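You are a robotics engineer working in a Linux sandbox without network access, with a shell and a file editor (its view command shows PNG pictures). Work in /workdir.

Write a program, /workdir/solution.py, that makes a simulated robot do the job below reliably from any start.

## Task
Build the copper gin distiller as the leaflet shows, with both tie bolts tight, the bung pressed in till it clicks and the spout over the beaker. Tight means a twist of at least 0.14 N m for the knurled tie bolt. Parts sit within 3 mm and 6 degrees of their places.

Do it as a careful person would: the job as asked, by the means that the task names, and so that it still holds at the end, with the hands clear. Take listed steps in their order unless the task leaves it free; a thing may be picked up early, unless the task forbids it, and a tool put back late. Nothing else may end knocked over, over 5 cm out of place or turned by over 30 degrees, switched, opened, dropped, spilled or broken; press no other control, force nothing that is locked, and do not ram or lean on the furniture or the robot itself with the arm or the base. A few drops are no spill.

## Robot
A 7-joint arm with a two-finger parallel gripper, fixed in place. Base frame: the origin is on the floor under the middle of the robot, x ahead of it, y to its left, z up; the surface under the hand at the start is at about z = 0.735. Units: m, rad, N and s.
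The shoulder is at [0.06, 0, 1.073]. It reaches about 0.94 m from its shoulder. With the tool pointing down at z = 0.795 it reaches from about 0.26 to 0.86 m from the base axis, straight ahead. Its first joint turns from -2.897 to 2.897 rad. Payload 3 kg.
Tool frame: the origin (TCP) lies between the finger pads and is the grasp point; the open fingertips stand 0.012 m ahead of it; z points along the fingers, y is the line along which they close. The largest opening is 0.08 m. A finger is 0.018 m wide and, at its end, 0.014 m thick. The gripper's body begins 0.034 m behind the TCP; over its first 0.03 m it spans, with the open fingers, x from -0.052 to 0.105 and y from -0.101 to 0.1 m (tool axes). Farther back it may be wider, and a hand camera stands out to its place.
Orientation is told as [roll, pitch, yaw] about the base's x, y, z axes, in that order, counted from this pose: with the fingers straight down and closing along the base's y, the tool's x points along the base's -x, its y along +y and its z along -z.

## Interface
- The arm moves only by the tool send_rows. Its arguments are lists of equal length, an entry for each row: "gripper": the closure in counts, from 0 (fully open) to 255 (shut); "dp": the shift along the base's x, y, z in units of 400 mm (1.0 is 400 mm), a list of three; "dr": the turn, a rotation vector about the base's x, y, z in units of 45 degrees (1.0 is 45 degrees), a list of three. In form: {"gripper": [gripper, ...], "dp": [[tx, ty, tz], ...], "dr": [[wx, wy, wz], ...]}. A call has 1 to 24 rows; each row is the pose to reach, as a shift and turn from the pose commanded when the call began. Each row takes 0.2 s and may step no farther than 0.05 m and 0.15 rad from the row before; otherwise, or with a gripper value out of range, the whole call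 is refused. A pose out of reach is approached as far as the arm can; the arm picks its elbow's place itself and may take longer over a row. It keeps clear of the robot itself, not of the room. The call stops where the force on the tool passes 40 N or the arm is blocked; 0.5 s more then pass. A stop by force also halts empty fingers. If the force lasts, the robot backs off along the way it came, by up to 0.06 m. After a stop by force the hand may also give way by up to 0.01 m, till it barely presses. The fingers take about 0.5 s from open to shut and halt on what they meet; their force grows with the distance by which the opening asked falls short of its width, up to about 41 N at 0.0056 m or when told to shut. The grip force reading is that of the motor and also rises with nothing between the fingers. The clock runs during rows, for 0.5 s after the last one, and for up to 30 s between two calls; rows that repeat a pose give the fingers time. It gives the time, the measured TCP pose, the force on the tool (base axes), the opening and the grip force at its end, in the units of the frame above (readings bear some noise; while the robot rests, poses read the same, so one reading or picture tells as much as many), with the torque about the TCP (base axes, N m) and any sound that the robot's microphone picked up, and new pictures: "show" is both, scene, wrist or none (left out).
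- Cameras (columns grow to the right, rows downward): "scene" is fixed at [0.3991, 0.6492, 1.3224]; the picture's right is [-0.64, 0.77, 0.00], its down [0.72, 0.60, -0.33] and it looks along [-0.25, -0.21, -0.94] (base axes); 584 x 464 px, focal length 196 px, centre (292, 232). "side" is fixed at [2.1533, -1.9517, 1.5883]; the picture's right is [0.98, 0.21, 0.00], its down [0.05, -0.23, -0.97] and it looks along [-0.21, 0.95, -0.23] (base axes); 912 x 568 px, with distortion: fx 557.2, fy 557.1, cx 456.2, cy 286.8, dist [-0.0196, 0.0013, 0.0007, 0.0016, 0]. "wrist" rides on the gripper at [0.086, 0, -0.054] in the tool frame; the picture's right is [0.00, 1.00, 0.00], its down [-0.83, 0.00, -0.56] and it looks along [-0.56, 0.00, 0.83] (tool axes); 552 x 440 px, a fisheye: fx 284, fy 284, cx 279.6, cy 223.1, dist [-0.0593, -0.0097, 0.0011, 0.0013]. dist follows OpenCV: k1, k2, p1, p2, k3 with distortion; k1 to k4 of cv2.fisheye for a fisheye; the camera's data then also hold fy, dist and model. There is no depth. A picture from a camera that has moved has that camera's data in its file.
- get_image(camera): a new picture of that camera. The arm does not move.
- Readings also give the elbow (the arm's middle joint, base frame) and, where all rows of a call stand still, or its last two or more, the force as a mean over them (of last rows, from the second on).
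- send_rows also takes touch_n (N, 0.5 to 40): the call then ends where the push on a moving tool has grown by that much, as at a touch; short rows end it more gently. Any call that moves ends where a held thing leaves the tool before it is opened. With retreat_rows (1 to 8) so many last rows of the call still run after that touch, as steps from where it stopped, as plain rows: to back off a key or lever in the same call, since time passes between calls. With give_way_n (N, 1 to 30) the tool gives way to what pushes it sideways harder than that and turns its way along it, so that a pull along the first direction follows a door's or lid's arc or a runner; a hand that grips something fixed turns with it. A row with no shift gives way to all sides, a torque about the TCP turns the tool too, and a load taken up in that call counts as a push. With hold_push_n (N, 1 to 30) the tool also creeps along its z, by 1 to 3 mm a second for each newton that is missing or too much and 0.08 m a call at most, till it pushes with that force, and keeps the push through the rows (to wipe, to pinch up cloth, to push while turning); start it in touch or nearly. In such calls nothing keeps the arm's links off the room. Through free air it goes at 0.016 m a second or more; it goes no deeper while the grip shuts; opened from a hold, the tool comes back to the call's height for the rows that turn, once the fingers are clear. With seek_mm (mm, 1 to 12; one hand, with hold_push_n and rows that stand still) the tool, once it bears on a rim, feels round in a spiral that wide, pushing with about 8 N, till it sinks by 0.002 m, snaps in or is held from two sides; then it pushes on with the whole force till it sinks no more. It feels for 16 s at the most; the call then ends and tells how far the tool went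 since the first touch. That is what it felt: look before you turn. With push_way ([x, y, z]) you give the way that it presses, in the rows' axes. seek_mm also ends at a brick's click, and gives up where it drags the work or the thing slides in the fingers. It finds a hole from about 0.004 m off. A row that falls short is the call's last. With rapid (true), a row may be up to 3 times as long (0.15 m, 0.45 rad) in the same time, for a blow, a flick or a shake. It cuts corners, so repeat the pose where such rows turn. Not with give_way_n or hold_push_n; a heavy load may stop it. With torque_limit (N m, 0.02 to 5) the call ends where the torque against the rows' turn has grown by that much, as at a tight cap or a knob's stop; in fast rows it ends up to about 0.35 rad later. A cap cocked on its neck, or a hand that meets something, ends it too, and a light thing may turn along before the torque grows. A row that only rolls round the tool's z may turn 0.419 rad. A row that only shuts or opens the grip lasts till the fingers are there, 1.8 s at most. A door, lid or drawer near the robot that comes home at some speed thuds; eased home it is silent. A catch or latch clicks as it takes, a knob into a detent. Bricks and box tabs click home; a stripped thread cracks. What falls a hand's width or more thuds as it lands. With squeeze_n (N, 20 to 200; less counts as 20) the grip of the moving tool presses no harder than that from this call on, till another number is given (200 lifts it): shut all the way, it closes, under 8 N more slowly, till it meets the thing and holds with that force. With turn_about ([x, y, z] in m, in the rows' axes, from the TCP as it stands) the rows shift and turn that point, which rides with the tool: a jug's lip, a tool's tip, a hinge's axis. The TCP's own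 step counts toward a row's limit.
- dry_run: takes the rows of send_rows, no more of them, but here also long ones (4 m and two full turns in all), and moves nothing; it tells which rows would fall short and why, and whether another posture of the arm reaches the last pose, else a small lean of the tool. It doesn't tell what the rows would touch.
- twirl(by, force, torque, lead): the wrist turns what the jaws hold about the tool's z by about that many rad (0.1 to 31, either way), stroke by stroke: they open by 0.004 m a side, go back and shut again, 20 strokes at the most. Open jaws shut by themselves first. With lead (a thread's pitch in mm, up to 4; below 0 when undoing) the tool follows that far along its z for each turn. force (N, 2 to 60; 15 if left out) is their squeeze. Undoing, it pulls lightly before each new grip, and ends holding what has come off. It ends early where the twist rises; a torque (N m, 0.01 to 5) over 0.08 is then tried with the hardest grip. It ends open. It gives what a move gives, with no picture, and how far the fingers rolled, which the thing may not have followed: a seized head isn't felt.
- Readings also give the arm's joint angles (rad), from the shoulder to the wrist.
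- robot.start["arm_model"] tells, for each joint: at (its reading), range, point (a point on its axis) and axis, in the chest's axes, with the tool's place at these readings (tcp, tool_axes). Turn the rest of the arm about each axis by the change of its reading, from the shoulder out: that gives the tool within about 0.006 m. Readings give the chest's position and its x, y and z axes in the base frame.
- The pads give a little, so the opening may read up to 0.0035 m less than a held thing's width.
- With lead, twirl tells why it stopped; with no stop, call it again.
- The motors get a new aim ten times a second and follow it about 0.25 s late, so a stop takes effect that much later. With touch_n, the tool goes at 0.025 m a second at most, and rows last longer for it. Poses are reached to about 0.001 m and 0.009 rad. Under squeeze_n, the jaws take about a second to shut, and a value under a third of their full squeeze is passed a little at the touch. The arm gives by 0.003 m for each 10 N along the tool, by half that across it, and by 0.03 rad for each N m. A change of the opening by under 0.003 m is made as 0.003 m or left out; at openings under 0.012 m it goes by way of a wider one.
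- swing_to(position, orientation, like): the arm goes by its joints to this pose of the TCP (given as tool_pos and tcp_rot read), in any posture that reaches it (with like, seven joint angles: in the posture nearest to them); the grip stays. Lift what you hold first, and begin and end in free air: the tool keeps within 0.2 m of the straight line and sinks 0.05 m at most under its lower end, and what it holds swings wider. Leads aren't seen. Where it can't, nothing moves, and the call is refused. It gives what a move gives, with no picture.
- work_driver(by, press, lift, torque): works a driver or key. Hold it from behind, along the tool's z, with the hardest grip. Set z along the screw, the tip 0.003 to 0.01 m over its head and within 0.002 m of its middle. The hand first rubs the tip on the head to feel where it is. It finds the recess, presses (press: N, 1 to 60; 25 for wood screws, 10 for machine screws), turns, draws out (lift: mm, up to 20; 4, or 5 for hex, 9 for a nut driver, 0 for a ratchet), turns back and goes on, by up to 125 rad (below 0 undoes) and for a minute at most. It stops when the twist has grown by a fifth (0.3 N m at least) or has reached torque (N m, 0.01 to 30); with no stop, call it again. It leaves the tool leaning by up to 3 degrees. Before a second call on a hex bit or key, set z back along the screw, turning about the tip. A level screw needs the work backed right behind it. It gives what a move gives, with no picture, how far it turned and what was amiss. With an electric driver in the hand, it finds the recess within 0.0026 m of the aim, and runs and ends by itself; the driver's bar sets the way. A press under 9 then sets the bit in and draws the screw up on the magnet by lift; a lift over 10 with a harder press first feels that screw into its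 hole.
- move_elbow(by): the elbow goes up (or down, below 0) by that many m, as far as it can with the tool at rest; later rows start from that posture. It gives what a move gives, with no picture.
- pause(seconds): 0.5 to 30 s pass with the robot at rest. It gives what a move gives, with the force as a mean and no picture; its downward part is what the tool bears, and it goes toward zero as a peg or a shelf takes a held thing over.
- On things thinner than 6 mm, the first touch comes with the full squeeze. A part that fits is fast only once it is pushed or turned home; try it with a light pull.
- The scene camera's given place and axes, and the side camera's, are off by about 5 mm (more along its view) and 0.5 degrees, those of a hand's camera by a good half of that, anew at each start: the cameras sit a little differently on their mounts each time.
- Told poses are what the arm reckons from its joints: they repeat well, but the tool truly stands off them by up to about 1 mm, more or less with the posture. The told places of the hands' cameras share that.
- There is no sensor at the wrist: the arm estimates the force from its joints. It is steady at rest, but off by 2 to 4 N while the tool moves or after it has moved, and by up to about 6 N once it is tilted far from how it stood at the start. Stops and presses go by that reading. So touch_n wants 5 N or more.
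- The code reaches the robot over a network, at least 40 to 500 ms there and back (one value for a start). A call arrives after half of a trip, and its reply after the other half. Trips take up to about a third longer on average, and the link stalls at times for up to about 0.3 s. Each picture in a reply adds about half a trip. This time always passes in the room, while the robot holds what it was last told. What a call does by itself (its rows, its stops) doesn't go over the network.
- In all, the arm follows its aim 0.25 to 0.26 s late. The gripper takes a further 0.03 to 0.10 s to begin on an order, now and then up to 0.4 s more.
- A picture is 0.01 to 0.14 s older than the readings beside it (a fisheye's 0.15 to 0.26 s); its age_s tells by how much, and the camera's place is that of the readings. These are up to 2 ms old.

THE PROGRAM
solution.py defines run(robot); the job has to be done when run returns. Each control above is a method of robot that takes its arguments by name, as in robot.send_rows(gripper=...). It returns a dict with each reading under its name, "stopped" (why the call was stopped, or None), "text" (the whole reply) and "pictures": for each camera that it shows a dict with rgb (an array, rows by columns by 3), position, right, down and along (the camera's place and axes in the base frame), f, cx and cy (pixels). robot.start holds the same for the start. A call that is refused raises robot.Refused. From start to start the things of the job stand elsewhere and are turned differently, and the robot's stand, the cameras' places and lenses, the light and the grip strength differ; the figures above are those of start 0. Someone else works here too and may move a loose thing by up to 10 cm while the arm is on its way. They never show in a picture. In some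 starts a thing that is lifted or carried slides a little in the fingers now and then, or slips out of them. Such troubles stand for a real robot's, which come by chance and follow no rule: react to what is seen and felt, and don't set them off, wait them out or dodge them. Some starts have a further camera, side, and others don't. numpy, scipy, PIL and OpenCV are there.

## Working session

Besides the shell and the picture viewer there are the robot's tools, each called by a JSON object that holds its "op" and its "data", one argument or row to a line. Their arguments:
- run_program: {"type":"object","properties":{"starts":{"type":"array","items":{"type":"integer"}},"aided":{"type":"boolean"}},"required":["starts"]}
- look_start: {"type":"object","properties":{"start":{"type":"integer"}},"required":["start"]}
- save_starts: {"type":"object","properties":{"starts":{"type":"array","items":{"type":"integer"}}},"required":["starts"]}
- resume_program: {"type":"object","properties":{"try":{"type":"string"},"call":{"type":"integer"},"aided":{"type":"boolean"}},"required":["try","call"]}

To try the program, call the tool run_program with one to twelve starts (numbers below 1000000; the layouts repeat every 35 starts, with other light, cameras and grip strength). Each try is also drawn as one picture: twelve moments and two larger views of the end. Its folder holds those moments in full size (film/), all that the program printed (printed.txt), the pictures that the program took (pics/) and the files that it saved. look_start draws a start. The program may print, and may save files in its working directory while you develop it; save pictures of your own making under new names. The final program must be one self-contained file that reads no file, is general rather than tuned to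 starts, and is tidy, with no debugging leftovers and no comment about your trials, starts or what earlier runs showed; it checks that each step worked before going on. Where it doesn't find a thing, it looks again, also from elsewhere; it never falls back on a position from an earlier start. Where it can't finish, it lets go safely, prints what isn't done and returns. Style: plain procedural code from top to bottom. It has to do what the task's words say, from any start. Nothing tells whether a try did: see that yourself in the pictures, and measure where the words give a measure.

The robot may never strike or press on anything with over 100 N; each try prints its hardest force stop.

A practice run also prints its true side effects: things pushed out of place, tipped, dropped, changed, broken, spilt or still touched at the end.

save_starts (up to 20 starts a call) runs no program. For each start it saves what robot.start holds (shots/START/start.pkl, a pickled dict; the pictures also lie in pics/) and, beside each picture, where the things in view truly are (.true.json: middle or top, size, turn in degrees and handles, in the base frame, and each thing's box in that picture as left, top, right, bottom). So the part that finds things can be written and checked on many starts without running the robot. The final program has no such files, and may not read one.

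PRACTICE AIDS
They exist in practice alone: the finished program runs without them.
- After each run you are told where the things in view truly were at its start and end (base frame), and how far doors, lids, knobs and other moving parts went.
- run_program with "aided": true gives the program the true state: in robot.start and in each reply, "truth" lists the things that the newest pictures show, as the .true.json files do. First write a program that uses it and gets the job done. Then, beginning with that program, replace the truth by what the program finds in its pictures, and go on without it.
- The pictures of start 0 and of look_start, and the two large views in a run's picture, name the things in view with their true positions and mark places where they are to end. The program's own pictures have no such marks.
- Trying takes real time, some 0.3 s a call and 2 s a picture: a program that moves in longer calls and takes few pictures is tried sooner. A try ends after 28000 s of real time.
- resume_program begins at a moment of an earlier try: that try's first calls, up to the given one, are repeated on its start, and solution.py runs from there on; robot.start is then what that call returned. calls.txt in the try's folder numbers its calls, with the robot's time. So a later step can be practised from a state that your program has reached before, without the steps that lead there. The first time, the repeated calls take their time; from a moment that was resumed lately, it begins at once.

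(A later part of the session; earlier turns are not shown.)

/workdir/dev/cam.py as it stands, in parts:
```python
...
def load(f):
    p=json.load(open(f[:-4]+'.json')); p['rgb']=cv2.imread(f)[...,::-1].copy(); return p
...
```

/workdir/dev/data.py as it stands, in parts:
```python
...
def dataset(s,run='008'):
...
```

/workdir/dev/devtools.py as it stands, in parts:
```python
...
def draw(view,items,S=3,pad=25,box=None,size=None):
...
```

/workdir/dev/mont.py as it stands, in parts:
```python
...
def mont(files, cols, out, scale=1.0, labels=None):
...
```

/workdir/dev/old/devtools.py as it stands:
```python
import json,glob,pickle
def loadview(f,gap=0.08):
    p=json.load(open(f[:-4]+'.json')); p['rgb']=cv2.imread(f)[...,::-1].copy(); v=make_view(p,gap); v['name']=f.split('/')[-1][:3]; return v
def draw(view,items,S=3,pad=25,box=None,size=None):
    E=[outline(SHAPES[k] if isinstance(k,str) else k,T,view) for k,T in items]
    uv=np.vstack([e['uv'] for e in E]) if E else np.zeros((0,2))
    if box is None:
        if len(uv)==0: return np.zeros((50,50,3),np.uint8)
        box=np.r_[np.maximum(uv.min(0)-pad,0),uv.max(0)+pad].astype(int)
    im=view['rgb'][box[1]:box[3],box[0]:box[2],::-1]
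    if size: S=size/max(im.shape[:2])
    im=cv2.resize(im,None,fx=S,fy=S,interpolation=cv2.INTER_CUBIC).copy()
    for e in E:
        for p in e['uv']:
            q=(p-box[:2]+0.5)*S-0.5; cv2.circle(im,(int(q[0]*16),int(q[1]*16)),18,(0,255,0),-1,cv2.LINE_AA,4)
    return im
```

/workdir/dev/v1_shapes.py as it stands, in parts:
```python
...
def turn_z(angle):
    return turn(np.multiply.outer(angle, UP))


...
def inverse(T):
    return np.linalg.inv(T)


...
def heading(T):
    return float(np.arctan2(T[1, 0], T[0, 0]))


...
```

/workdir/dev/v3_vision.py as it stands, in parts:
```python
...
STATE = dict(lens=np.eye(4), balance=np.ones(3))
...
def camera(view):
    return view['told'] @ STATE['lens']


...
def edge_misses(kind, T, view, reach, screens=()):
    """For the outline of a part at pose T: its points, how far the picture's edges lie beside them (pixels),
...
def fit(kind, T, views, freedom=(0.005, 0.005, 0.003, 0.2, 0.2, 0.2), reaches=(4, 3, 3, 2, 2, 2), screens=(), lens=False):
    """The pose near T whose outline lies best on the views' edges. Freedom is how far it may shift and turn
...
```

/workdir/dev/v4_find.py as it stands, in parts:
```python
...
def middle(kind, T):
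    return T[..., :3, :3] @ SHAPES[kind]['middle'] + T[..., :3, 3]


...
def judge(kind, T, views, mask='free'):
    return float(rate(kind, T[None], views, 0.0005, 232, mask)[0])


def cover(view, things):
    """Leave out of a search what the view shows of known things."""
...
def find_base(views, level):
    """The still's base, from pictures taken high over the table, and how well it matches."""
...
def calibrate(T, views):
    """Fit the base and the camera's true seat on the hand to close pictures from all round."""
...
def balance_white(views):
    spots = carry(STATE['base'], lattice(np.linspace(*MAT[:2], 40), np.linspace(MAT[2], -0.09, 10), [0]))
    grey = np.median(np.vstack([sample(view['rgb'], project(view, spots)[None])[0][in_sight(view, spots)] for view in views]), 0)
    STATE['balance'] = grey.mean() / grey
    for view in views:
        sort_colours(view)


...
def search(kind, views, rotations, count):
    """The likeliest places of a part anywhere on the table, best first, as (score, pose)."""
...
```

```bash
cd /workdir/dev; cat m1_arm.py ex4.py env.py devtools.py data.py t_base.py
```

```text
# ---------------------------------------------------------------- the arm

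ARM = {}


def learn_arm(start):
    model = start['arm_model']
    chest = pose(start['chest position'], np.array(start['chest axes']).T)
    tool = pose(model['tcp'], Rotation.from_matrix(np.array(model['tool_axes']).T).as_matrix())
    ARM.update(at=np.array(model['at']), limits=np.array(model['range']), tool=chest @ tool,
               points=carry(chest, model['point']), axes=unit(model['axis']) @ chest[:3, :3].T)


def arm_frames(q):
    """For rows of joint angles: the tool's poses, and the points and axes of the joints."""
    spins = turn((ARM['axes'] * (q - ARM['at'])[..., None]).reshape(-1, 3)).reshape(-1, 7, 3, 3)
    T = np.tile(np.eye(4), (len(q), 1, 1))
    points, axes = np.zeros((2, len(q), 7, 3))
    for i, point in enumerate(ARM['points']):
        points[:, i], axes[:, i] = T[:, :3, :3] @ point + T[:, :3, 3], T[:, :3, :3] @ ARM['axes'][i]
        T[:, :3, :3] = T[:, :3, :3] @ spins[:, i]
        T[:, :3, 3] = points[:, i] - T[:, :3, :3] @ point
    return T @ ARM['tool'], points, axes


def postures(goals, near=None):
    """Elbow-up joint angles for tool poses, and how awkward each is (infinite where it is out of reach)."""
    goals = np.asarray(goals)
    bearing = np.arctan2(goals[:, 1, 3], goals[:, 0, 3] - ARM['points'][0, 0])
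    roll = wrap(bearing - np.arctan2(-goals[:, 0, 1], goals[:, 1, 1]) + 0.785) - 0.785
    q = np.tile([0, 0.3, 0.05, 2.0, 0, 0.9, 0], (len(goals), 1))
    q[:, 0], q[:, 6] = bearing, roll
    if near is not None:
        q[:] = near
    rest, stiff = q * (near is not None), np.array([0, 0, 0.006, 0, 0.001, 0, 0])
    low, high = ARM['limits'][:, 0] + [0.1, 0.1, 0.1, 0.4, 0.1, 0.1, 0.1], ARM['limits'][:, 1] - 0.06
    for _ in range(40):
        tools, points, axes = arm_frames(q)
        twist = Rotation.from_matrix(goals[:, :3, :3] @ tools[:, :3, :3].transpose(0, 2, 1)).as_rotvec()
        miss = np.hstack([goals[:, :3, 3] - tools[:, :3, 3], 0.3 * twist])
        J = np.concatenate([np.cross(axes, tools[:, None, :3, 3] - points), 0.3 * axes], 2)
        excess = np.clip(q, low, high) - q
        damping = 3e-4 + stiff ** 2 + (excess != 0)
        pull = (J @ miss[..., None])[..., 0] + stiff ** 2 * (rest - q) + excess
        step = np.linalg.solve(J @ J.transpose(0, 2, 1) + damping[:, None] * np.eye(7), pull[..., None])[..., 0]
        q += step / np.maximum(1, np.abs(step).max(1, keepdims=True) / 0.35)
    cramped = np.maximum(0, 0.2 - np.minimum(q - low, high - q))
    awkward = 1.5 * q[:, 2] ** 2 + 0.3 * q[:, 4] ** 2 + 12 * (cramped ** 2).sum(1)
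    return q, np.where(np.linalg.norm(miss, axis=1) < 0.001, awkward, np.inf)


def note(reply):
    rotation = Rotation.from_euler('xyz', reply['tcp_rot']).as_matrix() @ DOWNWARD
    STATE.update(tool=pose(reply['tool_pos'], rotation), gap=reply['finger_gap'], q=np.array(reply['joint angles']))
    return reply


def counts(opening):
    return int(np.clip(round(255 * (1 - opening / 0.08)), 0, 255))


def move(robot, goal, stride=0.04, rest=0, **options):
    """Take the tool straight to the goal; the reply tells whether something stopped it."""
    while True:
        shift = goal[:3, 3] - STATE['tool'][:3, 3]
        twist = Rotation.from_matrix(goal[:3, :3] @ STATE['tool'][:3, :3].T).as_rotvec()
        rows = int(max(np.linalg.norm(shift) / stride, np.linalg.norm(twist) / 0.14)) + 1
        shares = np.minimum(1, np.arange(1, rows + rest + 1) / rows)[:24, None]
        reply = note(robot.send_rows(gripper=[STATE['grip']] * len(shares), dp=(shares * shift / 0.4).tolist(),
                                     dr=(shares * twist / (np.pi / 4)).tolist(), **options))
        if reply['stopped'] or rows <= 24 or 'out of reach' in reply['text']:
            return reply


def set_jaws(robot, opening, rows=1, **options):
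    STATE['grip'] = counts(opening)
    return note(robot.send_rows(gripper=[STATE['grip']] * rows, dp=[[0, 0, 0]] * rows, dr=[[0, 0, 0]] * rows, **options))


def swing(robot, goal, q):
    angles = Rotation.from_matrix(goal[:3, :3] @ DOWNWARD).as_euler('xyz')
    return note(robot.swing_to(position=goal[:3, 3].tolist(), orientation=angles.tolist(), like=q.tolist()))


def snap(robot):
    return make_view(robot.get_image(camera='wrist')['pictures']['wrist'], STATE['gap'])


def leaning(yaw, lean):
    """The tool's axes when it is turned by yaw and leans about its closing line, the fingers away from the camera."""
    return turn_z(yaw) @ turn([0.0, -lean, 0.0]) @ DOWNWARD
import pickle
def run(robot):
    learn_arm(robot.start); note(robot.start); STATE['grip']=0
    tr={}
    def keep(r):
        for t in r.get('truth',[]) if isinstance(r.get('truth'),list) else r.get('truth',{}).get('things',[]): tr[(t['name'],tuple(t['centre']))]=t
    keep(robot.start)
    out=[]
    def shot(tag,goals,pref=None):
        q,c=postures(goals)
        c=c+(0 if pref is None else pref)+0.1*np.abs(q-STATE['q']).max(1)
        k=c.argmin()
        if not np.isfinite(c[k]): print('none',tag); return
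        try: r=swing(robot,goals[k],q[k])
        except robot.Refused as e: print(tag,'refused',e); return
        r2=robot.get_image(camera='wrist'); keep(r2)
        p=r2['pictures']['wrist']
        out.append((tag,{k:v for k,v in p.items() if k!='rgb'},STATE['q']))
    up=STATE['tool'].copy(); up[2,3]=1.13; move(robot,up)
    az=[-0.95,0,0.95]
    if STATE['q'][0]>0: az=az[::-1]
    for a in az: shot('over',[pose([0.06+0.42*np.cos(a),0.42*np.sin(a),1.13],leaning(a,-0.15))])
    p=[t for t in tr.values() if 'swan' in t['name']][0]
    yaw=np.radians(p['yaw']); B=pose([*p['centre'][:2],0.744],turn_z(yaw))@pose([-0.305,0.125,0])
    def aimed(target,R,dist,up=0.15):
        d=R@MOUNT[:3,:3]@np.array([0,-np.sin(up),np.cos(up)])
        return pose(target-dist*d-R@MOUNT[:3,3],R)
    t=carry(B,[0.03,0,0.08]); b=np.arctan2(t[1],t[0]-0.06)
    for dy,lean in ((-1.5,-0.3),(0,0.15),(0,-0.5),(1.5,0.0),(3.0,-0.25)):
        shot('calib',[aimed(t,leaning(b+dy,lean),0.21)])
    for k in range(8):
        eye=carry(B,[-0.36+0.12*k,(-0.23,-0.05)[k%2],0.33])
        G=[];pref=[]
        for dy in np.arange(-0.6,0.61,0.2):
            for lean in np.arange(-0.8,0.1,0.1):
              for dz in (0,0.04,0.08):
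                R=leaning(yaw+np.pi/2+dy,lean); G.append(pose(eye+dz*UP-R@MOUNT[:3,3],R)); pref.append(dy**2+6*(lean-(-0.2,-0.45)[k%2])**2+10*dz)
        shot('survey',np.array(G),np.array(pref))
    pickle.dump(dict(views=out,truth=list(tr.values()),B=B),open('data.pkl','wb'))
import os
os.environ['OMP_NUM_THREADS']=os.environ['OPENBLAS_NUM_THREADS']='1'
MODS=[m for m in ('head.py','v1_shapes.py','v2_kit.py','v3_vision.py','v4_find.py','m1_arm.py','m2_plan.py','m3_job.py') if os.path.exists(m)]
for m in MODS+['devtools.py','data.py']: exec(compile(open(m).read(),m,'exec'))
cv2.setNumThreads(1)
import json,glob,pickle,time
from mont import mont
np.set_printoptions(suppress=True,linewidth=170)
def loadview(f,gap=0.08):
    p=json.load(open(f[:-4]+'.json')); p['rgb']=cv2.imread(f)[...,::-1].copy(); v=make_view(p,gap); v['name']=f.split('/')[-1][:3]; v['raw']=p['rgb']; return v
def draw(view,items,S=3,pad=25,box=None,size=None):
    E=[]
    for k,T in items:
        X=carry(T,outline(SHAPES[k],carry(inverse(T),camera(view)[:3,3]))[:,:3]); E.append(project(view,X[in_sight(view,X)]))
    uv=np.vstack(E) if E else np.zeros((0,2))
    if box is None:
        if len(uv)==0: return np.zeros((50,50,3),np.uint8)
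        box=np.r_[np.maximum(uv.min(0)-pad,0),uv.max(0)+pad].astype(int)
    box=np.array(box)
    im=view['raw'][box[1]:box[3],box[0]:box[2],::-1]
    if size: S=size/max(im.shape[:2])
    im=cv2.resize(im,None,fx=S,fy=S,interpolation=cv2.INTER_CUBIC).copy()
    for p in uv:
        q=(p-box[:2]+0.5)*S-0.5; cv2.circle(im,(int(q[0]*16),int(q[1]*16)),14 if S>1.5 else 6,(0,255,0),-1,cv2.LINE_AA,4)
    return im
NAME={'bubble plate':'plate','bubble cap':'cap','sight glass':'glass','botanical chamber':'chamber','botanical basket':'basket','distiller head':'head','condenser':'condenser','swan neck pipe':'pipe','dial thermometer':'thermometer','receiving beaker':'beaker','knurled tie bolt':'bolt','filler bung':'bung'}
def dataset(s,run='008'):
    d=pickle.load(open(f'../runs/{run}_start{s}/data.pkl','rb'))
    fs=sorted(glob.glob(f'../runs/{run}_start{s}/pics/*_wrist.png'))[1:]
    V={'over':[],'calib':[],'survey':[]}
    for f,(tag,p,q) in zip(fs,d['views']):
        v=loadview(f); assert np.allclose(v['told'][:3,3],p['position'],atol=1e-3); V[tag].append(v)
    d.update(V); tr={}
    for t in d['truth']:
        t['kind']=NAME[t['name']]
        if not any(u['kind']==t['kind'] and np.linalg.norm(np.subtract(u['centre'],t['centre']))<0.01 for u in tr.values()): tr[len(tr)]=t
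    d['truth']=list(tr.values())
    return d
def truepose(t):
    T=pose([*t['centre'][:2],t['foot_top_z'][0]],turn_z(np.radians(t['yaw'])))
    if t['kind']=='condenser': T=T@pose([0,0.0116,0])
    return T
exec(open('env.py').read())
import sys
cal=pickle.load(open('cal.pkl','rb')); out={}
for s in map(int,sys.argv[1:]):
    STATE.update(lens=np.eye(4),balance=np.ones(3)); d=dataset(s); t0=time.time()
    sc,T=find_base(d['over'],0.744); E=inverse(d['B'])@T; t1=time.time()
    T=calibrate(T,d['calib']); E2=inverse(d['B'])@T; STATE['base']=T; t2=time.time()
    print(s,round(sc,2),(E[:3,3]*1000).round(1),round(np.degrees(heading(E)),1),'| cal',(E2[:3,3]*1000).round(1),round(np.degrees(heading(E2)),2),'lens',(STATE['lens'][:3,3]*1000).round(1),(cal[s][0][:3,3]*1000).round(1),[round(judge('base',T,[v]),2) for v in d['calib']],round(t1-t0,1),round(t2-t1,1))
    V=d['over']+d['calib']+d['survey']; balance_white(V); r={}
    for k,an in (('leaflet',np.radians(np.arange(-30,31,5))),('bin',[0]),('box',[0])):
        t0=time.time(); sc,L=find_scenery(k,d['over']+d['survey'],an); E=inverse(T)@L; r[k]=L; print('     ',k,round(sc,2),(E[:3,3]*1000).round(),round(np.degrees(heading(E)),1),round(time.time()-t0,1),end='')
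    print(); pickle.dump((STATE['lens'],T,r),open(f'cal_{s}.pkl','wb'))
```

View /workdir/start0/pics/000_scene.png

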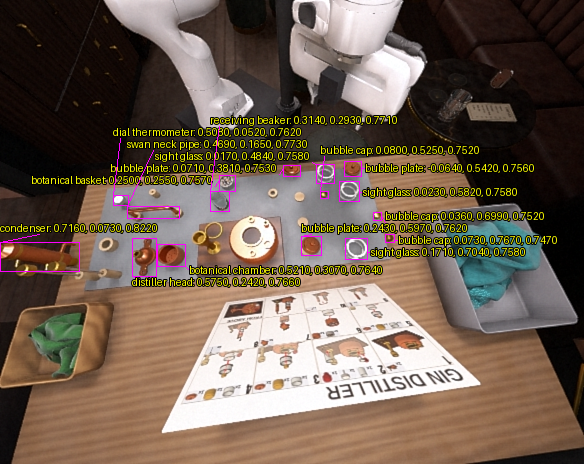

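```bash
cd /workdir; ls runs; ls runs/008_start0 runs/008_start0/pics; cat dev/mont.py; cat runs/008_start0/calls.txt | head -50; cat dev/a.txt dev/b.txt
```

```text
002_start1
004_start4
005_start4
006_start12
007_start0
007_start1
007_start3
007_start7
008_start0
008_start1
008_start10
008_start11
008_start2
008_start3
008_start4
008_start5
008_start6
008_start7
008_start8
008_start9
runs/008_start0:
calls.txt
data.pkl
film
film.png
pics
printed.txt
solution.py

runs/008_start0/pics:
000_scene.json
000_scene.png
000_side.json
000_side.png
000_wrist.json
000_wrist.png
003_wrist.json
003_wrist.png
006_wrist.json
006_wrist.png
008_wrist.json
008_wrist.png
011_wrist.json
011_wrist.png
013_wrist.json
013_wrist.png
016_wrist.json
016_wrist.png
018_wrist.json
018_wrist.png
021_wrist.json
021_wrist.png
024_wrist.json
024_wrist.png
026_wrist.json
026_wrist.png
029_wrist.json
029_wrist.png
031_wrist.json
031_wrist.png
033_wrist.json
033_wrist.png
036_wrist.json
036_wrist.png
038_wrist.json
038_wrist.png
041_wrist.json
041_wrist.png
import sys, cv2, numpy as np
def mont(files, cols, out, scale=1.0, labels=None):
    ims=[cv2.imread(f) if isinstance(f,str) else f for f in files]
    ims=[cv2.resize(i,None,fx=scale,fy=scale,interpolation=cv2.INTER_CUBIC if scale>1 else cv2.INTER_AREA) for i in ims]
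    h=max(i.shape[0] for i in ims); w=max(i.shape[1] for i in ims)
    rows=(len(ims)+cols-1)//cols
    M=np.zeros((rows*h,cols*w,3),np.uint8)
    for k,i in enumerate(ims):
        i=i.copy()
        cv2.putText(i,str(labels[k] if labels else k),(5,16),cv2.FONT_HERSHEY_SIMPLEX,0.5,(0,255,0),1)
        M[(k//cols)*h:(k//cols)*h+i.shape[0],(k%cols)*w:(k%cols)*w+i.shape[1]]=i
    cv2.imwrite(out,M)
if __name__=='__main__':
    mont(sys.argv[4:],int(sys.argv[2]),sys.argv[1],float(sys.argv[3]),[f.split('/')[-1] for f in sys.argv[4:]])
1 1.3 s send_rows
2 4.3 s swing_to
3 4.5 s get_image
4 7.2 s swing_to
5 7.5 s get_image
6 10.2 s swing_to
7 10.4 s get_image
8 14.3 s swing_to
9 14.6 s get_image
10 17.2 s swing_to
11 17.4 s get_image
12 20.2 s swing_to
13 20.4 s get_image
14 23.6 s swing_to
15 23.9 s get_image
16 26.8 s swing_to
17 27.1 s get_image
18 33.2 s swing_to
19 33.5 s get_image
20 35.3 s swing_to
21 35.6 s get_image
22 38.4 s swing_to
23 38.6 s get_image
24 40.7 s swing_to
25 41.0 s get_image
26 43.4 s swing_to
27 43.7 s get_image
28 46.1 s swing_to
29 46.3 s get_image
30 48.4 s swing_to
31 48.6 s get_image
32 51.4 s swing_to
33 51.6 s get_image
0 0.33 [ 1.1  1.1 -3.6] 0.5 | cal [ 0.3 -1.  -1.4] 0.17 lens [-2.2 -1.8 -3.4] [-2.5 -1.8 -2.9] [0.48, 0.4, 0.46, 0.5, 0.58] 3.5 1.1
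      leaflet 0.27 [-120.  156.   -9.] 1.1 3.3      bin 0.33 [-615.  135.   -9.] 0.3 0.8      box 0.51 [481. 198.  -9.] -0.4 0.6
1 0.27 [ 4.5 -3.7 -2.4] -0.4 | cal [ 0.5  0.3 -0.3] -0.02 lens [ 1.7  2.  -4. ] [ 1.5  2.1 -4.5] [0.4, 0.39, 0.46, 0.5, 0.59] 1.3 1.0
      leaflet 0.29 [-203.  146.   -9.] 10.4 3.0      bin 0.32 [-616.  135.   -9.] -0.1 0.6      box 0.37 [482. 200.  -9.] -0.0 0.5
2 0.33 [ 2.6 -1.1 -0.9] 0.6 | cal [ 0.7 -0.1 -0.4] -0.27 lens [-0.1 -0.4 -1.1] [-0.5 -0.4 -0.7] [0.46, 0.44, 0.51, 0.53, 0.54] 1.3 1.0
      leaflet 0.22 [-211.  154.   -9.] -6.3 3.2      bin 0.33 [-615.  133.   -9.] 0.4 0.6      box 0.52 [482. 202.  -9.] 0.2 0.6
3 0.32 [ 1.5 -2.2  0.5] -0.1 | cal [ 0.4 -0.2 -0.6] 0.07 lens [1.2 1.1 1.7] [1.3 1.3 1.9] [0.49, 0.51, 0.47, 0.49, 0.53] 1.3 1.0
      leaflet 0.3 [-222.  191.   -9.] 12.7 3.0      bin 0.32 [-617.  135.   -9.] 0.2 0.6      box 0.55 [481. 200.  -9.] -0.2 0.5
4 0.38 [ 0.6  3.5 -1.2] -0.1 | cal [-0.1  0.2 -0.4] -0.22 lens [ 1.4 -3.3  0.2] [ 1.3 -3.   0.2] [0.45, 0.5, 0.51, 0.47, 0.51] 1.3 1.0
      leaflet 0.35 [-220.  192.   -9.] 6.9 3.2      bin 0.35 [-617.  135.   -9.] 0.0 0.6      box 0.57 [482. 202.  -9.] 0.0 0.6
5 0.3 [-1.9  2.1 -1.6] 0.3 | cal [ 0.5 -0.4 -0.2] -0.16 lens [-0.8  0.4 -2.7] [-0.6  0.8 -2.7] [0.51, 0.43, 0.53, 0.56] 1.2 0.7
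      leaflet 0.25 [-154.  197.   -9.] 8.1 2.9      bin 0.22 [167. 368.  -9.] -0.0 0.6      box 0.46 [480. 201.  -9.] 0.1 0.5
6 0.29 [-0.6  0.1 -0.6] -0.1 | cal [ 0.6 -1.3 -0.9] -0.06 lens [-0.6 -1.7  1.5] [-0.6 -2.3  2. ] [0.47, 0.4, 0.46, 0.49, 0.55] 3.6 1.1
      leaflet 0.28 [-214.  207.   -9.] -3.5 3.5      bin 0.34 [-615.  135.   -9.] 0.0 0.9      box 0.5 [481. 196.  -9.] -0.1 0.7
7 0.33 [ 0.6 -5.5  3.3] 0.2 | cal [-0.  -0.4  0.2] -0.3 lens [-0.2  0.1  5.2] [-0.2  0.   5.1] [0.48, 0.44, 0.48, 0.49, 0.51] 1.4 1.0
      leaflet 0.24 [-261.  135.   -9.] 1.2 3.0      bin 0.31 [-615.  133.   -9.] 0.1 0.6      box 0.49 [482. 202.  -9.] 0.1 0.5
8 0.42 [-1.8  2.9 -4.9] 0.1 | cal [ 0.1 -0.  -1.3] -0.17 lens [-1.3 -0.8 -4.7] [-1.7 -0.6 -4.4] [0.51, 0.51, 0.54, 0.46, 0.51] 1.4 1.0
      leaflet 0.24 [-186.  193.   -9.] -4.2 3.3      bin 0.34 [-615.  134.   -9.] 0.4 0.7      box 0.52 [481. 201.  -9.] -0.0 0.6
9 0.31 [ 1.   2.3 -4.4] 0.1 | cal [-0.5  0.4 -0.3] -0.38 lens [-1.9 -1.7 -4.8] [-2.4 -1.6 -3.7] [0.49, 0.44, 0.53, 0.45, 0.54] 1.4 1.0
      leaflet 0.35 [-185.  163.   -9.] -2.4 3.1      bin 0.15 [-257.  199.   -9.] -0.6 0.7      box 0.53 [482. 203.  -9.] 0.2 0.6
10 0.33 [ 2.   0.5 -0.7] -0.0 | cal [-0.3  0.6 -1.3] -0.39 lens [ 1.8 -2.   1. ] [ 1.2 -1.5  0.5] [0.47, 0.42, 0.47, 0.51] 1.5 0.8
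      leaflet 0.27 [-166.  130.   -9.] 4.7 3.1      bin 0.13 [259. 379.  -9.] -0.9 0.6      box 0.52 [483. 202.  -9.] -0.1 0.5
11 0.24 [ 5.2 -0.9  2. ] -0.3 | cal [-0.7  0.5 -1. ] 0.45 lens [ 6.4 -1.3  4.9] [ 3.1 -0.1  2.8] [0.42, 0.38, 0.44, 0.51, 0.55] 1.2 1.0
      leaflet 0.28 [-195.  203.   -9.] 6.1 2.7      bin 0.31 [-618.  140.   -9.] -0.5 0.5      box 0.4 [482. 196.  -9.] -0.4 0.5
```

```bash
cd /workdir/dev; cat > tmp.py <<'E'
exec(open('env.py').read())
s=11
d=dataset(s); L,T,r=pickle.load(open(f'cal_{s}.pkl','rb')); STATE['lens']=L
mont([draw(v,[('base',T)],size=800) for v in d['calib'][:4]],2,'m1.png')
E
python tmp.py
```

```text
(no output)
```

View /workdir/dev/m1.png

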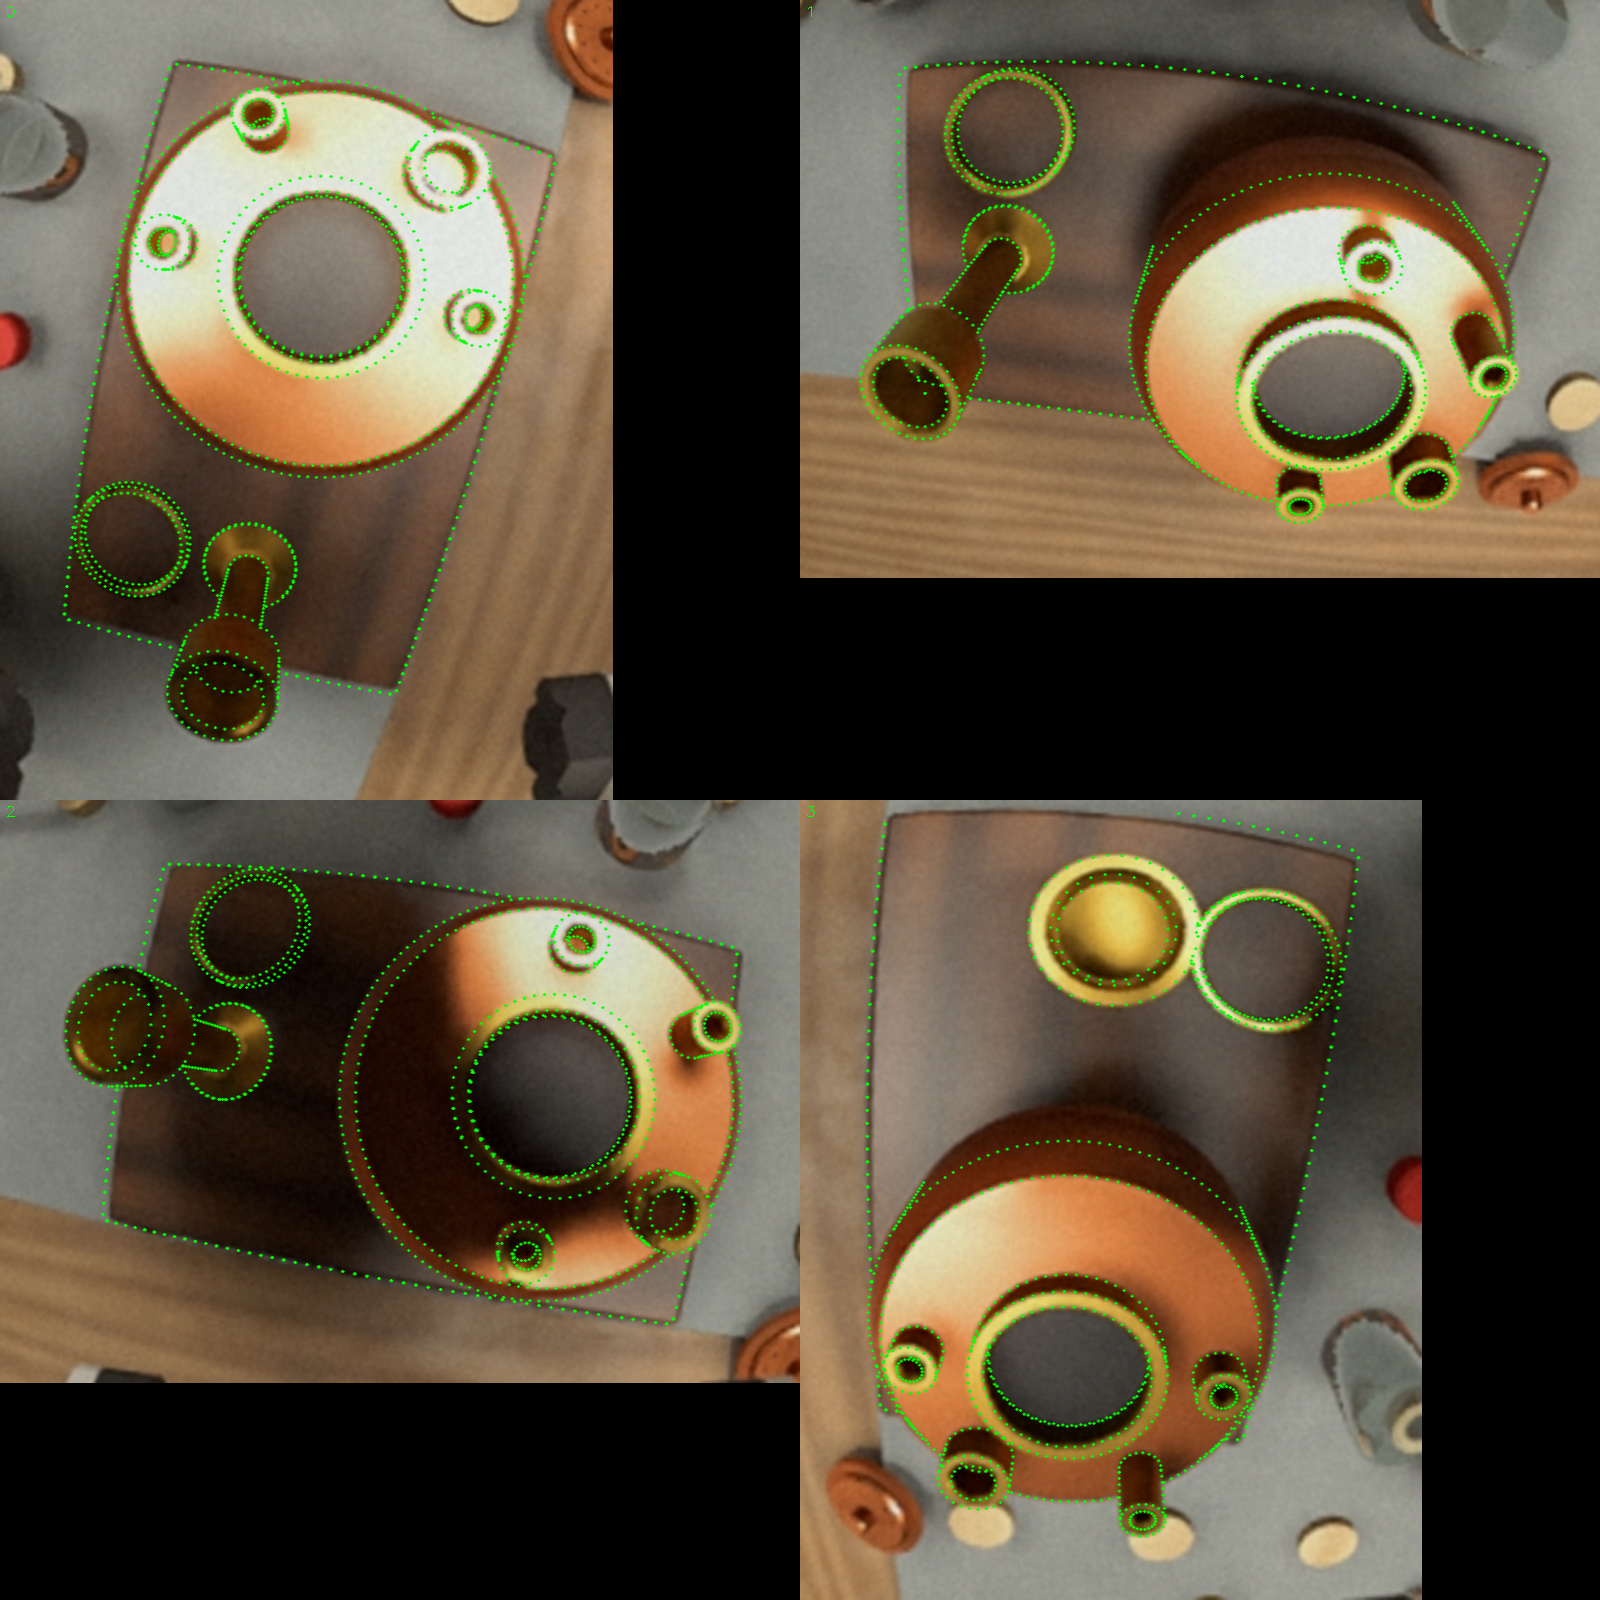

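```bash
cd /workdir/dev; cat > t_cal.py <<'E'
exec(open('env.py').read())
import sys
cal=pickle.load(open('cal.pkl','rb'))
for s in map(int,sys.argv[1:]):
    STATE.update(lens=np.eye(4),balance=np.ones(3)); d=dataset(s); t0=time.time()
    sc,T=find_base(d['over'],0.744)
    T=calibrate(T,d['calib'])
    V=d['over']+d['calib']+d['survey']
    for rep in range(2):
        T=fit('base',T,V,(0.01,0.01,0.01,0,0,0.05),(3,3,2,2,2,2),lens=True)
        E2=inverse(d['B'])@T
        print(s,(E2[:3,3]*1000).round(1),round(np.degrees(heading(E2)),2),'lens',(STATE['lens'][:3,3]*1000).round(1),np.degrees(Rotation.from_matrix(STATE['lens'][:3,:3]).as_rotvec()).round(2),end=' | ')
    print([round(judge('base',T,[v]),2) for v in d['calib']])
    STATE['base']=T
    L,_,r=pickle.load(open(f'cal_{s}.pkl','rb')); pickle.dump((STATE['lens'],T,r),open(f'cal_{s}.pkl','wb'))
E
python t_cal.py 0 1 2 3 4 5 > a.txt & python t_cal.py 6 7 8 9 10 11 > b.txt; wait; cat a.txt b.txt
```

```text
0 [ 0.3 -0.9 -1.5] 0.01 lens [-2.4 -1.9 -3.2] [-0.04  0.29  0.14] | 0 [ 0.3 -0.9 -1.5] -0.01 lens [-2.4 -2.  -3.2] [-0.04  0.29  0.16] | [0.48, 0.4, 0.46, 0.5, 0.58]
1 [ 0.6  0.3 -0.2] -0.02 lens [ 1.8  1.9 -4.4] [-0.25  0.1  -0.11] | 1 [ 0.6  0.3 -0.2] -0.02 lens [ 1.8  1.9 -4.4] [-0.26  0.1  -0.11] | [0.39, 0.39, 0.45, 0.5, 0.6]
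2 [ 0.7 -0.2 -0.3] -0.06 lens [-0.4 -0.3 -1. ] [-0.15  0.27  0.25] | 2 [ 0.7 -0.3 -0.3] -0.04 lens [-0.5 -0.3 -1. ] [-0.15  0.27  0.25] | [0.46, 0.44, 0.52, 0.53, 0.55]
3 [ 0.4 -0.1 -0.6] -0.08 lens [1.4 1.4 1.9] [-0.09  0.02  0.23] | 3 [ 0.4 -0.1 -0.5] -0.09 lens [1.4 1.4 1.9] [-0.09  0.01  0.24] | [0.49, 0.52, 0.46, 0.48, 0.53]
4 [-0.1  0.1 -0.2] -0.04 lens [ 1.6 -3.2 -0.1] [-0.11  0.08 -0.18] | 4 [-0.1  0.1 -0.2] -0.02 lens [ 1.7 -3.2 -0.1] [-0.11  0.06 -0.2 ] | [0.47, 0.48, 0.51, 0.46, 0.51]
5 [ 0.5 -0.5 -0.2] -0.13 lens [-0.2  0.5 -2.6] [ 0.22 -0.3  -0.05] | 5 [ 0.5 -0.5 -0.2] -0.12 lens [-0.2  0.6 -2.6] [ 0.22 -0.31 -0.05] | [0.51, 0.44, 0.53, 0.55]
6 [ 0.6 -1.3 -0.8] -0.07 lens [-0.5 -1.9  1.6] [-0.1  -0.02 -0.27] | 6 [ 0.6 -1.3 -0.8] -0.07 lens [-0.5 -1.9  1.6] [-0.11 -0.03 -0.27] | [0.47, 0.4, 0.46, 0.49, 0.52]
7 [-0.1 -0.6  0.2] -0.01 lens [-0.2  0.1  5.1] [-0.32  0.15  0.04] | 7 [-0.1 -0.6  0.2] 0.0 lens [-0.2  0.1  5.1] [-0.31  0.15  0.03] | [0.47, 0.44, 0.47, 0.49, 0.51]
8 [ 0.2 -0.1 -0.9] -0.02 lens [-1.1 -0.6 -4.7] [0.01 0.04 0.12] | 8 [ 0.2 -0.2 -0.9] -0.01 lens [-1.  -0.6 -4.7] [0.02 0.03 0.11] | [0.51, 0.5, 0.53, 0.46, 0.5]
9 [-0.5  0.3 -0.4] -0.05 lens [-2.1 -1.4 -4.4] [-0.12  0.43  0.15] | 9 [-0.5  0.2 -0.4] 0.0 lens [-2.1 -1.4 -4.3] [-0.11  0.44  0.12] | [0.48, 0.42, 0.52, 0.46, 0.52]
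10 [-0.2  0.4 -0.5] -0.05 lens [ 1.5 -1.6  0.4] [-0.22 -0.1  -0.25] | 10 [-0.2  0.3 -0.4] 0.01 lens [ 1.4 -1.5  0.3] [-0.21 -0.07 -0.28] | [0.48, 0.42, 0.47, 0.51]
11 [-0.7  0.7 -1. ] 0.13 lens [ 6.5 -0.9  4.8] [-0.04 -0.12 -0.11] | 11 [-0.7  0.7 -0.9] 0.09 lens [ 6.6 -0.7  4.7] [-0.01 -0.13 -0.08] | [0.42, 0.37, 0.44, 0.5, 0.55]
```

```bash
cd /workdir/dev; cat > tmp.py <<'E'
exec(open('env.py').read())
for s in (11,0,1,6):
    d=dataset(s); L,T,r=pickle.load(open(f'cal_{s}.pkl','rb')); STATE['lens']=L
    print(s,d['calib'][0]['f'],d['calib'][0]['fy'],d['calib'][0]['cx'],d['calib'][0]['cy'],d['calib'][0]['dist'])
    for v in d['calib']+d['survey'][2:6]:
        U=fit('base',T,[v],(0.003,0.003,0.003,0,0,0.01),(3,2,2,2,2))
        pts,miss,_,w=edge_misses('base',U,v,2)
        dc=camera(v)[:3,:3].T@(U[:3,3]-T[:3,3])
        print('   ',((U[:3,3]-T[:3,3])*1000).round(1),'cam',(dc*1000).round(1),round(np.degrees(heading(U)-heading(T)),2),'rms',np.sqrt((w*miss**2).sum()/w.sum()).round(2),round(judge('base',U,[v]),2))
E
python tmp.py
```

```text
11 284.0 284.0 279.6 223.1 [-0.0593, -0.0097, 0.0011, 0.0013]
    [ 0.1 -0.   0. ] cam [ 0.   0.1 -0. ] -0.09 rms 0.38 0.41
    [-0.6  0.2  0.5] cam [ 0.6  0.2 -0.5] -0.01 rms 0.33 0.37
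    [ 0.1 -0.2 -0.2] cam [-0.2 -0.1  0.2] -0.04 rms 0.35 0.45
    [ 0.2 -0.1  0.1] cam [-0.  -0.1 -0.1] -0.04 rms 0.33 0.51
    [-0.1  0.1  0.9] cam [-0.1  0.3 -0.8] 0.2 rms 0.33 0.55
    [ 0.4  0.1 -0. ] cam [-0.2  0.4  0.2] -0.03 rms 0.36 0.31
    [-0.   0.2  0.5] cam [ 0.1  0.2 -0.5] 0.01 rms 0.33 0.45
    [ 0.2 -0.2 -0.2] cam [-0.3 -0.1  0.2] 0.2 rms 0.35 0.28
    [-0.1  0.1 -0.1] cam [ 0.1 -0.   0.1] 0.06 rms 0.34 0.4
0 284.0 284.0 279.6 223.1 [-0.0593, -0.0097, 0.0011, 0.0013]
    [-0.   0.  -0.1] cam [ 0.  -0.1  0.1] -0.02 rms 0.35 0.48
    [-0.2  0.2  0.1] cam [ 0.3  0.1 -0. ] 0.02 rms 0.34 0.41
    [ 0.2 -0.2 -0. ] cam [-0.2 -0.1 -0. ] -0.05 rms 0.34 0.46
    [-0.3 -0.1 -0.8] cam [ 0.2 -0.3  0.8] -0.01 rms 0.34 0.5
    [-0.   0.1  0.1] cam [-0.1 -0.  -0.1] -0.11 rms 0.32 0.58
    [ 0.6 -0.1 -0.7] cam [-0.5  0.   0.7] 0.11 rms 0.34 0.27
    [0.1 0.1 0.2] cam [-0.   0.2 -0.2] 0.08 rms 0.31 0.46
    [-0.2  0.1  0.1] cam [ 0.2 -0.  -0.1] 0.38 rms 0.33 0.31
    [-0.2  0.3 -0.3] cam [0.4 0.  0.3] 0.14 rms 0.32 0.4
1 284.0 284.0 279.6 223.1 [-0.0593, -0.0097, 0.0011, 0.0013]
    [-0.1  0.   0.4] cam [-0.   0.  -0.4] -0.04 rms 0.35 0.4
    [-0.5  0.2  0.2] cam [ 0.5  0.  -0.2] 0.23 rms 0.35 0.39
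    [ 0.   0.  -0.1] cam [-0.   0.   0.1] 0.02 rms 0.38 0.45
    [ 0.2 -0.1  0.3] cam [-0.1  0.  -0.4] -0.06 rms 0.36 0.51
    [ 0.1 -0.   0.4] cam [ 0.1  0.  -0.4] -0.12 rms 0.32 0.58
    [ 0.5  0.1 -0.3] cam [-0.3  0.2  0.4] -0.15 rms 0.38 0.27
    [ 0.1 -0.6  0.1] cam [-0.5 -0.3 -0.1] 0.06 rms 0.35 0.45
    [0.1 0.  0.2] cam [-0.1  0.2 -0.2] 0.16 rms 0.39 0.32
    [-0.2  0.4 -0.7] cam [ 0.4 -0.   0.7] 0.04 rms 0.37 0.37
6 284.0 284.0 279.6 223.1 [-0.0593, -0.0097, 0.0011, 0.0013]
    [0.  0.2 0.1] cam [ 0.1 -0.2 -0.2] -0.01 rms 0.34 0.5
    [ 0.1  0.1 -0.3] cam [ 0.1 -0.1  0.3] 0.01 rms 0.34 0.41
    [ 0.2 -0.2 -0. ] cam [-0.3  0.1  0. ] -0.03 rms 0.34 0.47
    [-0.1  0.3 -0.3] cam [-0.   0.   0.4] -0.05 rms 0.33 0.49
    [-0.  -0.1 -0.3] cam [ 0.1 -0.   0.3] -0.15 rms 0.33 0.54
    [ 0.6 -0.9 -0.9] cam [-1.   0.2  1.1] 0.08 rms 0.37 0.29
    [-0.4  0.   0.2] cam [ 0.  -0.3 -0.2] 0.09 rms 0.34 0.44
    [ 0.5 -0.  -0.9] cam [-0.   0.1  1.1] 0.2 rms 0.38 0.32
    [ 0.2  0.9 -0.3] cam [0.9 0.1 0.3] 0.14 rms 0.35 0.4
```

```bash
cd /workdir/dev; cat > t_search.py <<'E'
exec(open('env.py').read())
import sys
NEEDED = dict(condenser=1, pipe=1, bolt=2, head=1, chamber=1, plate=3, glass=3, bung=1, cap=3, thermometer=1, basket=1, beaker=1)
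for s in map(int,sys.argv[1:]):
    d=dataset(s); L,B,r=pickle.load(open(f'cal_{s}.pkl','rb')); STATE.update(lens=L,base=B,balance=np.ones(3))
    V=d['calib']+d['survey']; balance_white(V)
    known=[dict(kind='base',T=B),dict(kind='holders',T=B),dict(kind='leaflet',T=r['leaflet'])]
    for v in V: cover(v,known)
    out={}
    for kind,n in NEEDED.items():
        t0=time.time()
        rot=B[:3,:3]@turn_z(np.radians(np.arange(0,180 if kind=='head' else 360,45))) if kind in('head','condenser') else B[None,:3,:3]
        c=search(kind,V,rot,n+3); out[kind]=c
        txt=''
        for sc,T in c:
            m=middle(kind,T); ds=[np.linalg.norm(m[:2]-t['centre'][:2]) for t in d['truth'] if t['kind']==kind]
            txt+=f' {sc:.2f}'+(f'[{min(ds)*1000:.0f}]' if ds and min(ds)<0.02 else '')
        print(s,kind,sum(t['kind']==kind for t in d['truth']),txt,f'({time.time()-t0:.0f}s)',flush=True)
    pickle.dump(out,open(f'cand_{s}.pkl','wb'))
E
python t_search.py 0 > a.txt & python t_search.py 6 > b.txt; wait; cat a.txt b.txt
```

```text
0 condenser 1  0.48[1] 0.48[1] 0.48[1] 0.47[1] (7s)
0 pipe 1  0.64[4] 0.64[4] 0.64[4] 0.58[3] (2s)
0 bolt 0  0.46 0.39 0.27 0.11 0.06 (3s)
0 head 1  0.42[0] 0.18 0.18 0.17 (5s)
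0 chamber 1  0.58[0] 0.22 0.20 0.18 (2s)
0 plate 3  0.59[1] 0.53[1] 0.50[1] 0.32 0.29 0.15 (2s)
0 glass 3  0.51[1] 0.50[1] 0.49[1] 0.14 0.13 0.05 (2s)
0 bung 0  0.71 0.07 0.06 0.06 (3s)
0 cap 3  0.49[1] 0.49[1] 0.40[1] 0.19 0.14 0.14 (3s)
0 thermometer 1  0.49[2] 0.35 0.33 0.06 (3s)
0 basket 1  0.48[1] 0.45 0.43 0.42 (1s)
0 beaker 1  0.47[2] 0.37 0.37 0.26 (1s)
6 condenser 1  0.43[1] 0.42[1] 0.41[1] 0.41[1] (7s)
6 pipe 1  0.52[2] 0.51[2] 0.51[2] 0.40[13] (2s)
6 bolt 2  0.47[1] 0.45[1] 0.09 0.06 0.04 (3s)
6 head 1  0.47[2] 0.21 0.19 0.18 (5s)
6 chamber 1  0.59[2] 0.47[4] 0.30 0.20 (2s)
6 plate 3  0.56[1] 0.54[2] 0.50[1] 0.41[2] 0.38 0.29 (2s)
6 glass 3  0.49[1] 0.46[2] 0.43[3] 0.30[4] 0.17 0.11 (2s)
6 bung 1  0.74[2] 0.07 0.06 0.06 (2s)
6 cap 3  0.42[2] 0.42[2] 0.41[2] 0.13 0.12 0.10 (3s)
6 thermometer 1  0.50[2] 0.24 0.18 0.06 (3s)
6 basket 1  0.52[2] 0.51 0.49 0.49 (1s)
6 beaker 1  0.40[2] 0.34 0.32 0.31 (1s)
```

```bash
cd /workdir/dev; cat > t_search.py <<'E'
exec(open('env.py').read())
import sys
NEEDED = dict(condenser=1, pipe=1, bolt=2, head=1, chamber=1, plate=3, glass=3, bung=1, cap=3, thermometer=1, basket=1, beaker=1)
for s in map(int,sys.argv[1:]):
    d=dataset(s); L,B,r=pickle.load(open(f'cal_{s}.pkl','rb')); STATE.update(lens=L,base=B,balance=np.ones(3))
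    V=d['calib']+d['survey']; balance_white(V)
    known=[dict(kind='base',T=B),dict(kind='holders',T=B),dict(kind='leaflet',T=r['leaflet'])]
    out={}; line=f'{s} '
    for kind,n in NEEDED.items():
        for v in V: cover(v,known)
        t0=time.time()
        rot=B[:3,:3]@turn_z(np.radians(np.arange(0,180 if kind=='head' else 360,45))) if kind in('head','condenser') else B[None,:3,:3]
        c=search(kind,V,rot,n+3); out[kind]=c
        txt=''; got=[]
        for sc,T in c:
            m=middle(kind,T)
            if any(np.linalg.norm(m[:2]-middle(kind,U)[:2])<0.018 for U in got): continue
            got.append(T)
            ds=[np.linalg.norm(m[:2]-t['centre'][:2]) for t in d['truth'] if t['kind']==kind]
            if len(got)<=n: known.append(dict(kind=kind,T=T,score=sc))
            if len(got)<=n+1: txt+=('/' if len(got)==n+1 else ' ')+f'{sc*100:.0f}'+('' if not ds else f'[{min(ds)*1000:.0f}]' if 0.004<min(ds)<0.02 else '' if (min(ds)<0.02)==(len(got)<=n) else '!')
        line+=' '+kind[:4]+txt
    print(line,flush=True)
    pickle.dump(known,open(f'cand_{s}.pkl','wb'))
E
python t_search.py 0 1 2 3 4 5 > a.txt & python t_search.py 6 7 8 9 10 11 > b.txt; wait; cat a.txt b.txt
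```

```text
0  cond 48 pipe 64 bolt 46 39/27 head 42/18 cham 59/22 plat 59 53 50/15 glas 51 50 49/12 bung 71/7 cap 49 49 40/14 ther 49/35 bask 48/37 beak 45/37
1  cond 52 pipe 58[4] bolt 44 36/8 head 46/23 cham 56/30 plat 62 61 42/15 glas 50 46 38/14 bung 70/8 cap 32 31 27/18 ther 64[4]/30 bask 55/42 beak 44/35
2  cond 45 pipe 61[5] bolt 47 40/25 head 43/26 cham 60/21 plat 56 51 45/16 glas 49 47 40/11 bung 77/6 cap 47 46 45/18 ther 59/25 bask 49/35 beak 46/32
3  cond 46 pipe 65 bolt 47 46/22 head 50/23 cham 62/21 plat 64 63 54/31 glas 58 54 40/14 bung 79/8 cap 53 52 49/12 ther 50/42 bask 57/40 beak 43/29
4  cond 42 pipe 50 bolt 48 43/23 head 41/22 cham 60/26 plat 62 59 50/20 glas 53 50 32/12 bung 72/9 cap 42 40 38/16 ther 51/37 bask 46!/44! beak 41/32
5  cond 48 pipe 64[4] bolt 46 45/6 head 43/21 cham 59/25 plat 57 57 52/16 glas 53 52 30/13 bung 71/5 cap 46 44 44/15 ther 57/30 bask 50/30 beak 31!/31
6  cond 43 pipe 52 bolt 47 45/19 head 47/21 cham 59/30 plat 56 54 50 glas 49 46 43/11 bung 74/7 cap 42 42 41/13 ther 50/24 bask 52/35 beak 40/34
7  cond 44 pipe 56[6] bolt 50 43/4 head 32/22 cham 60/22 plat 63 54 54/19 glas 53 51 47/12 bung 75/6 cap 44 44 42/15 ther 60/21 bask 51/35 beak 47/31
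8  cond 52 pipe 52/26 bolt 46 38/16 head 42/22 cham 62/26 plat 55 54 48/22 glas 53 49 46/10 bung 77/7 cap 44 41 40/15 ther 53/29 bask 47/32 beak 46/29
9  cond 51 pipe 62 bolt 47 44/17 head 41/22 cham 61/29 plat 64 61 51/13 glas 54 50 44/11 bung 75/8 cap 52 50 48/13 ther 51/36 bask 52/43 beak 44/26
10  cond 42 pipe 63 bolt 47 45/5 head 43/22 cham 63/23 plat 61 60 46/13 glas 56 50 48/11 bung 75/7 cap 48 47 40/17 ther 47/24 bask 54/36 beak 50/36
11  cond 44 pipe 56 bolt 45 36/4 head 41/18 cham 53[5]/11 plat 54 45 37/15 glas 53 49 44/8 bung 79/6 cap 41 40 39/7 ther 57/24 bask 49/37 beak 36/33
```

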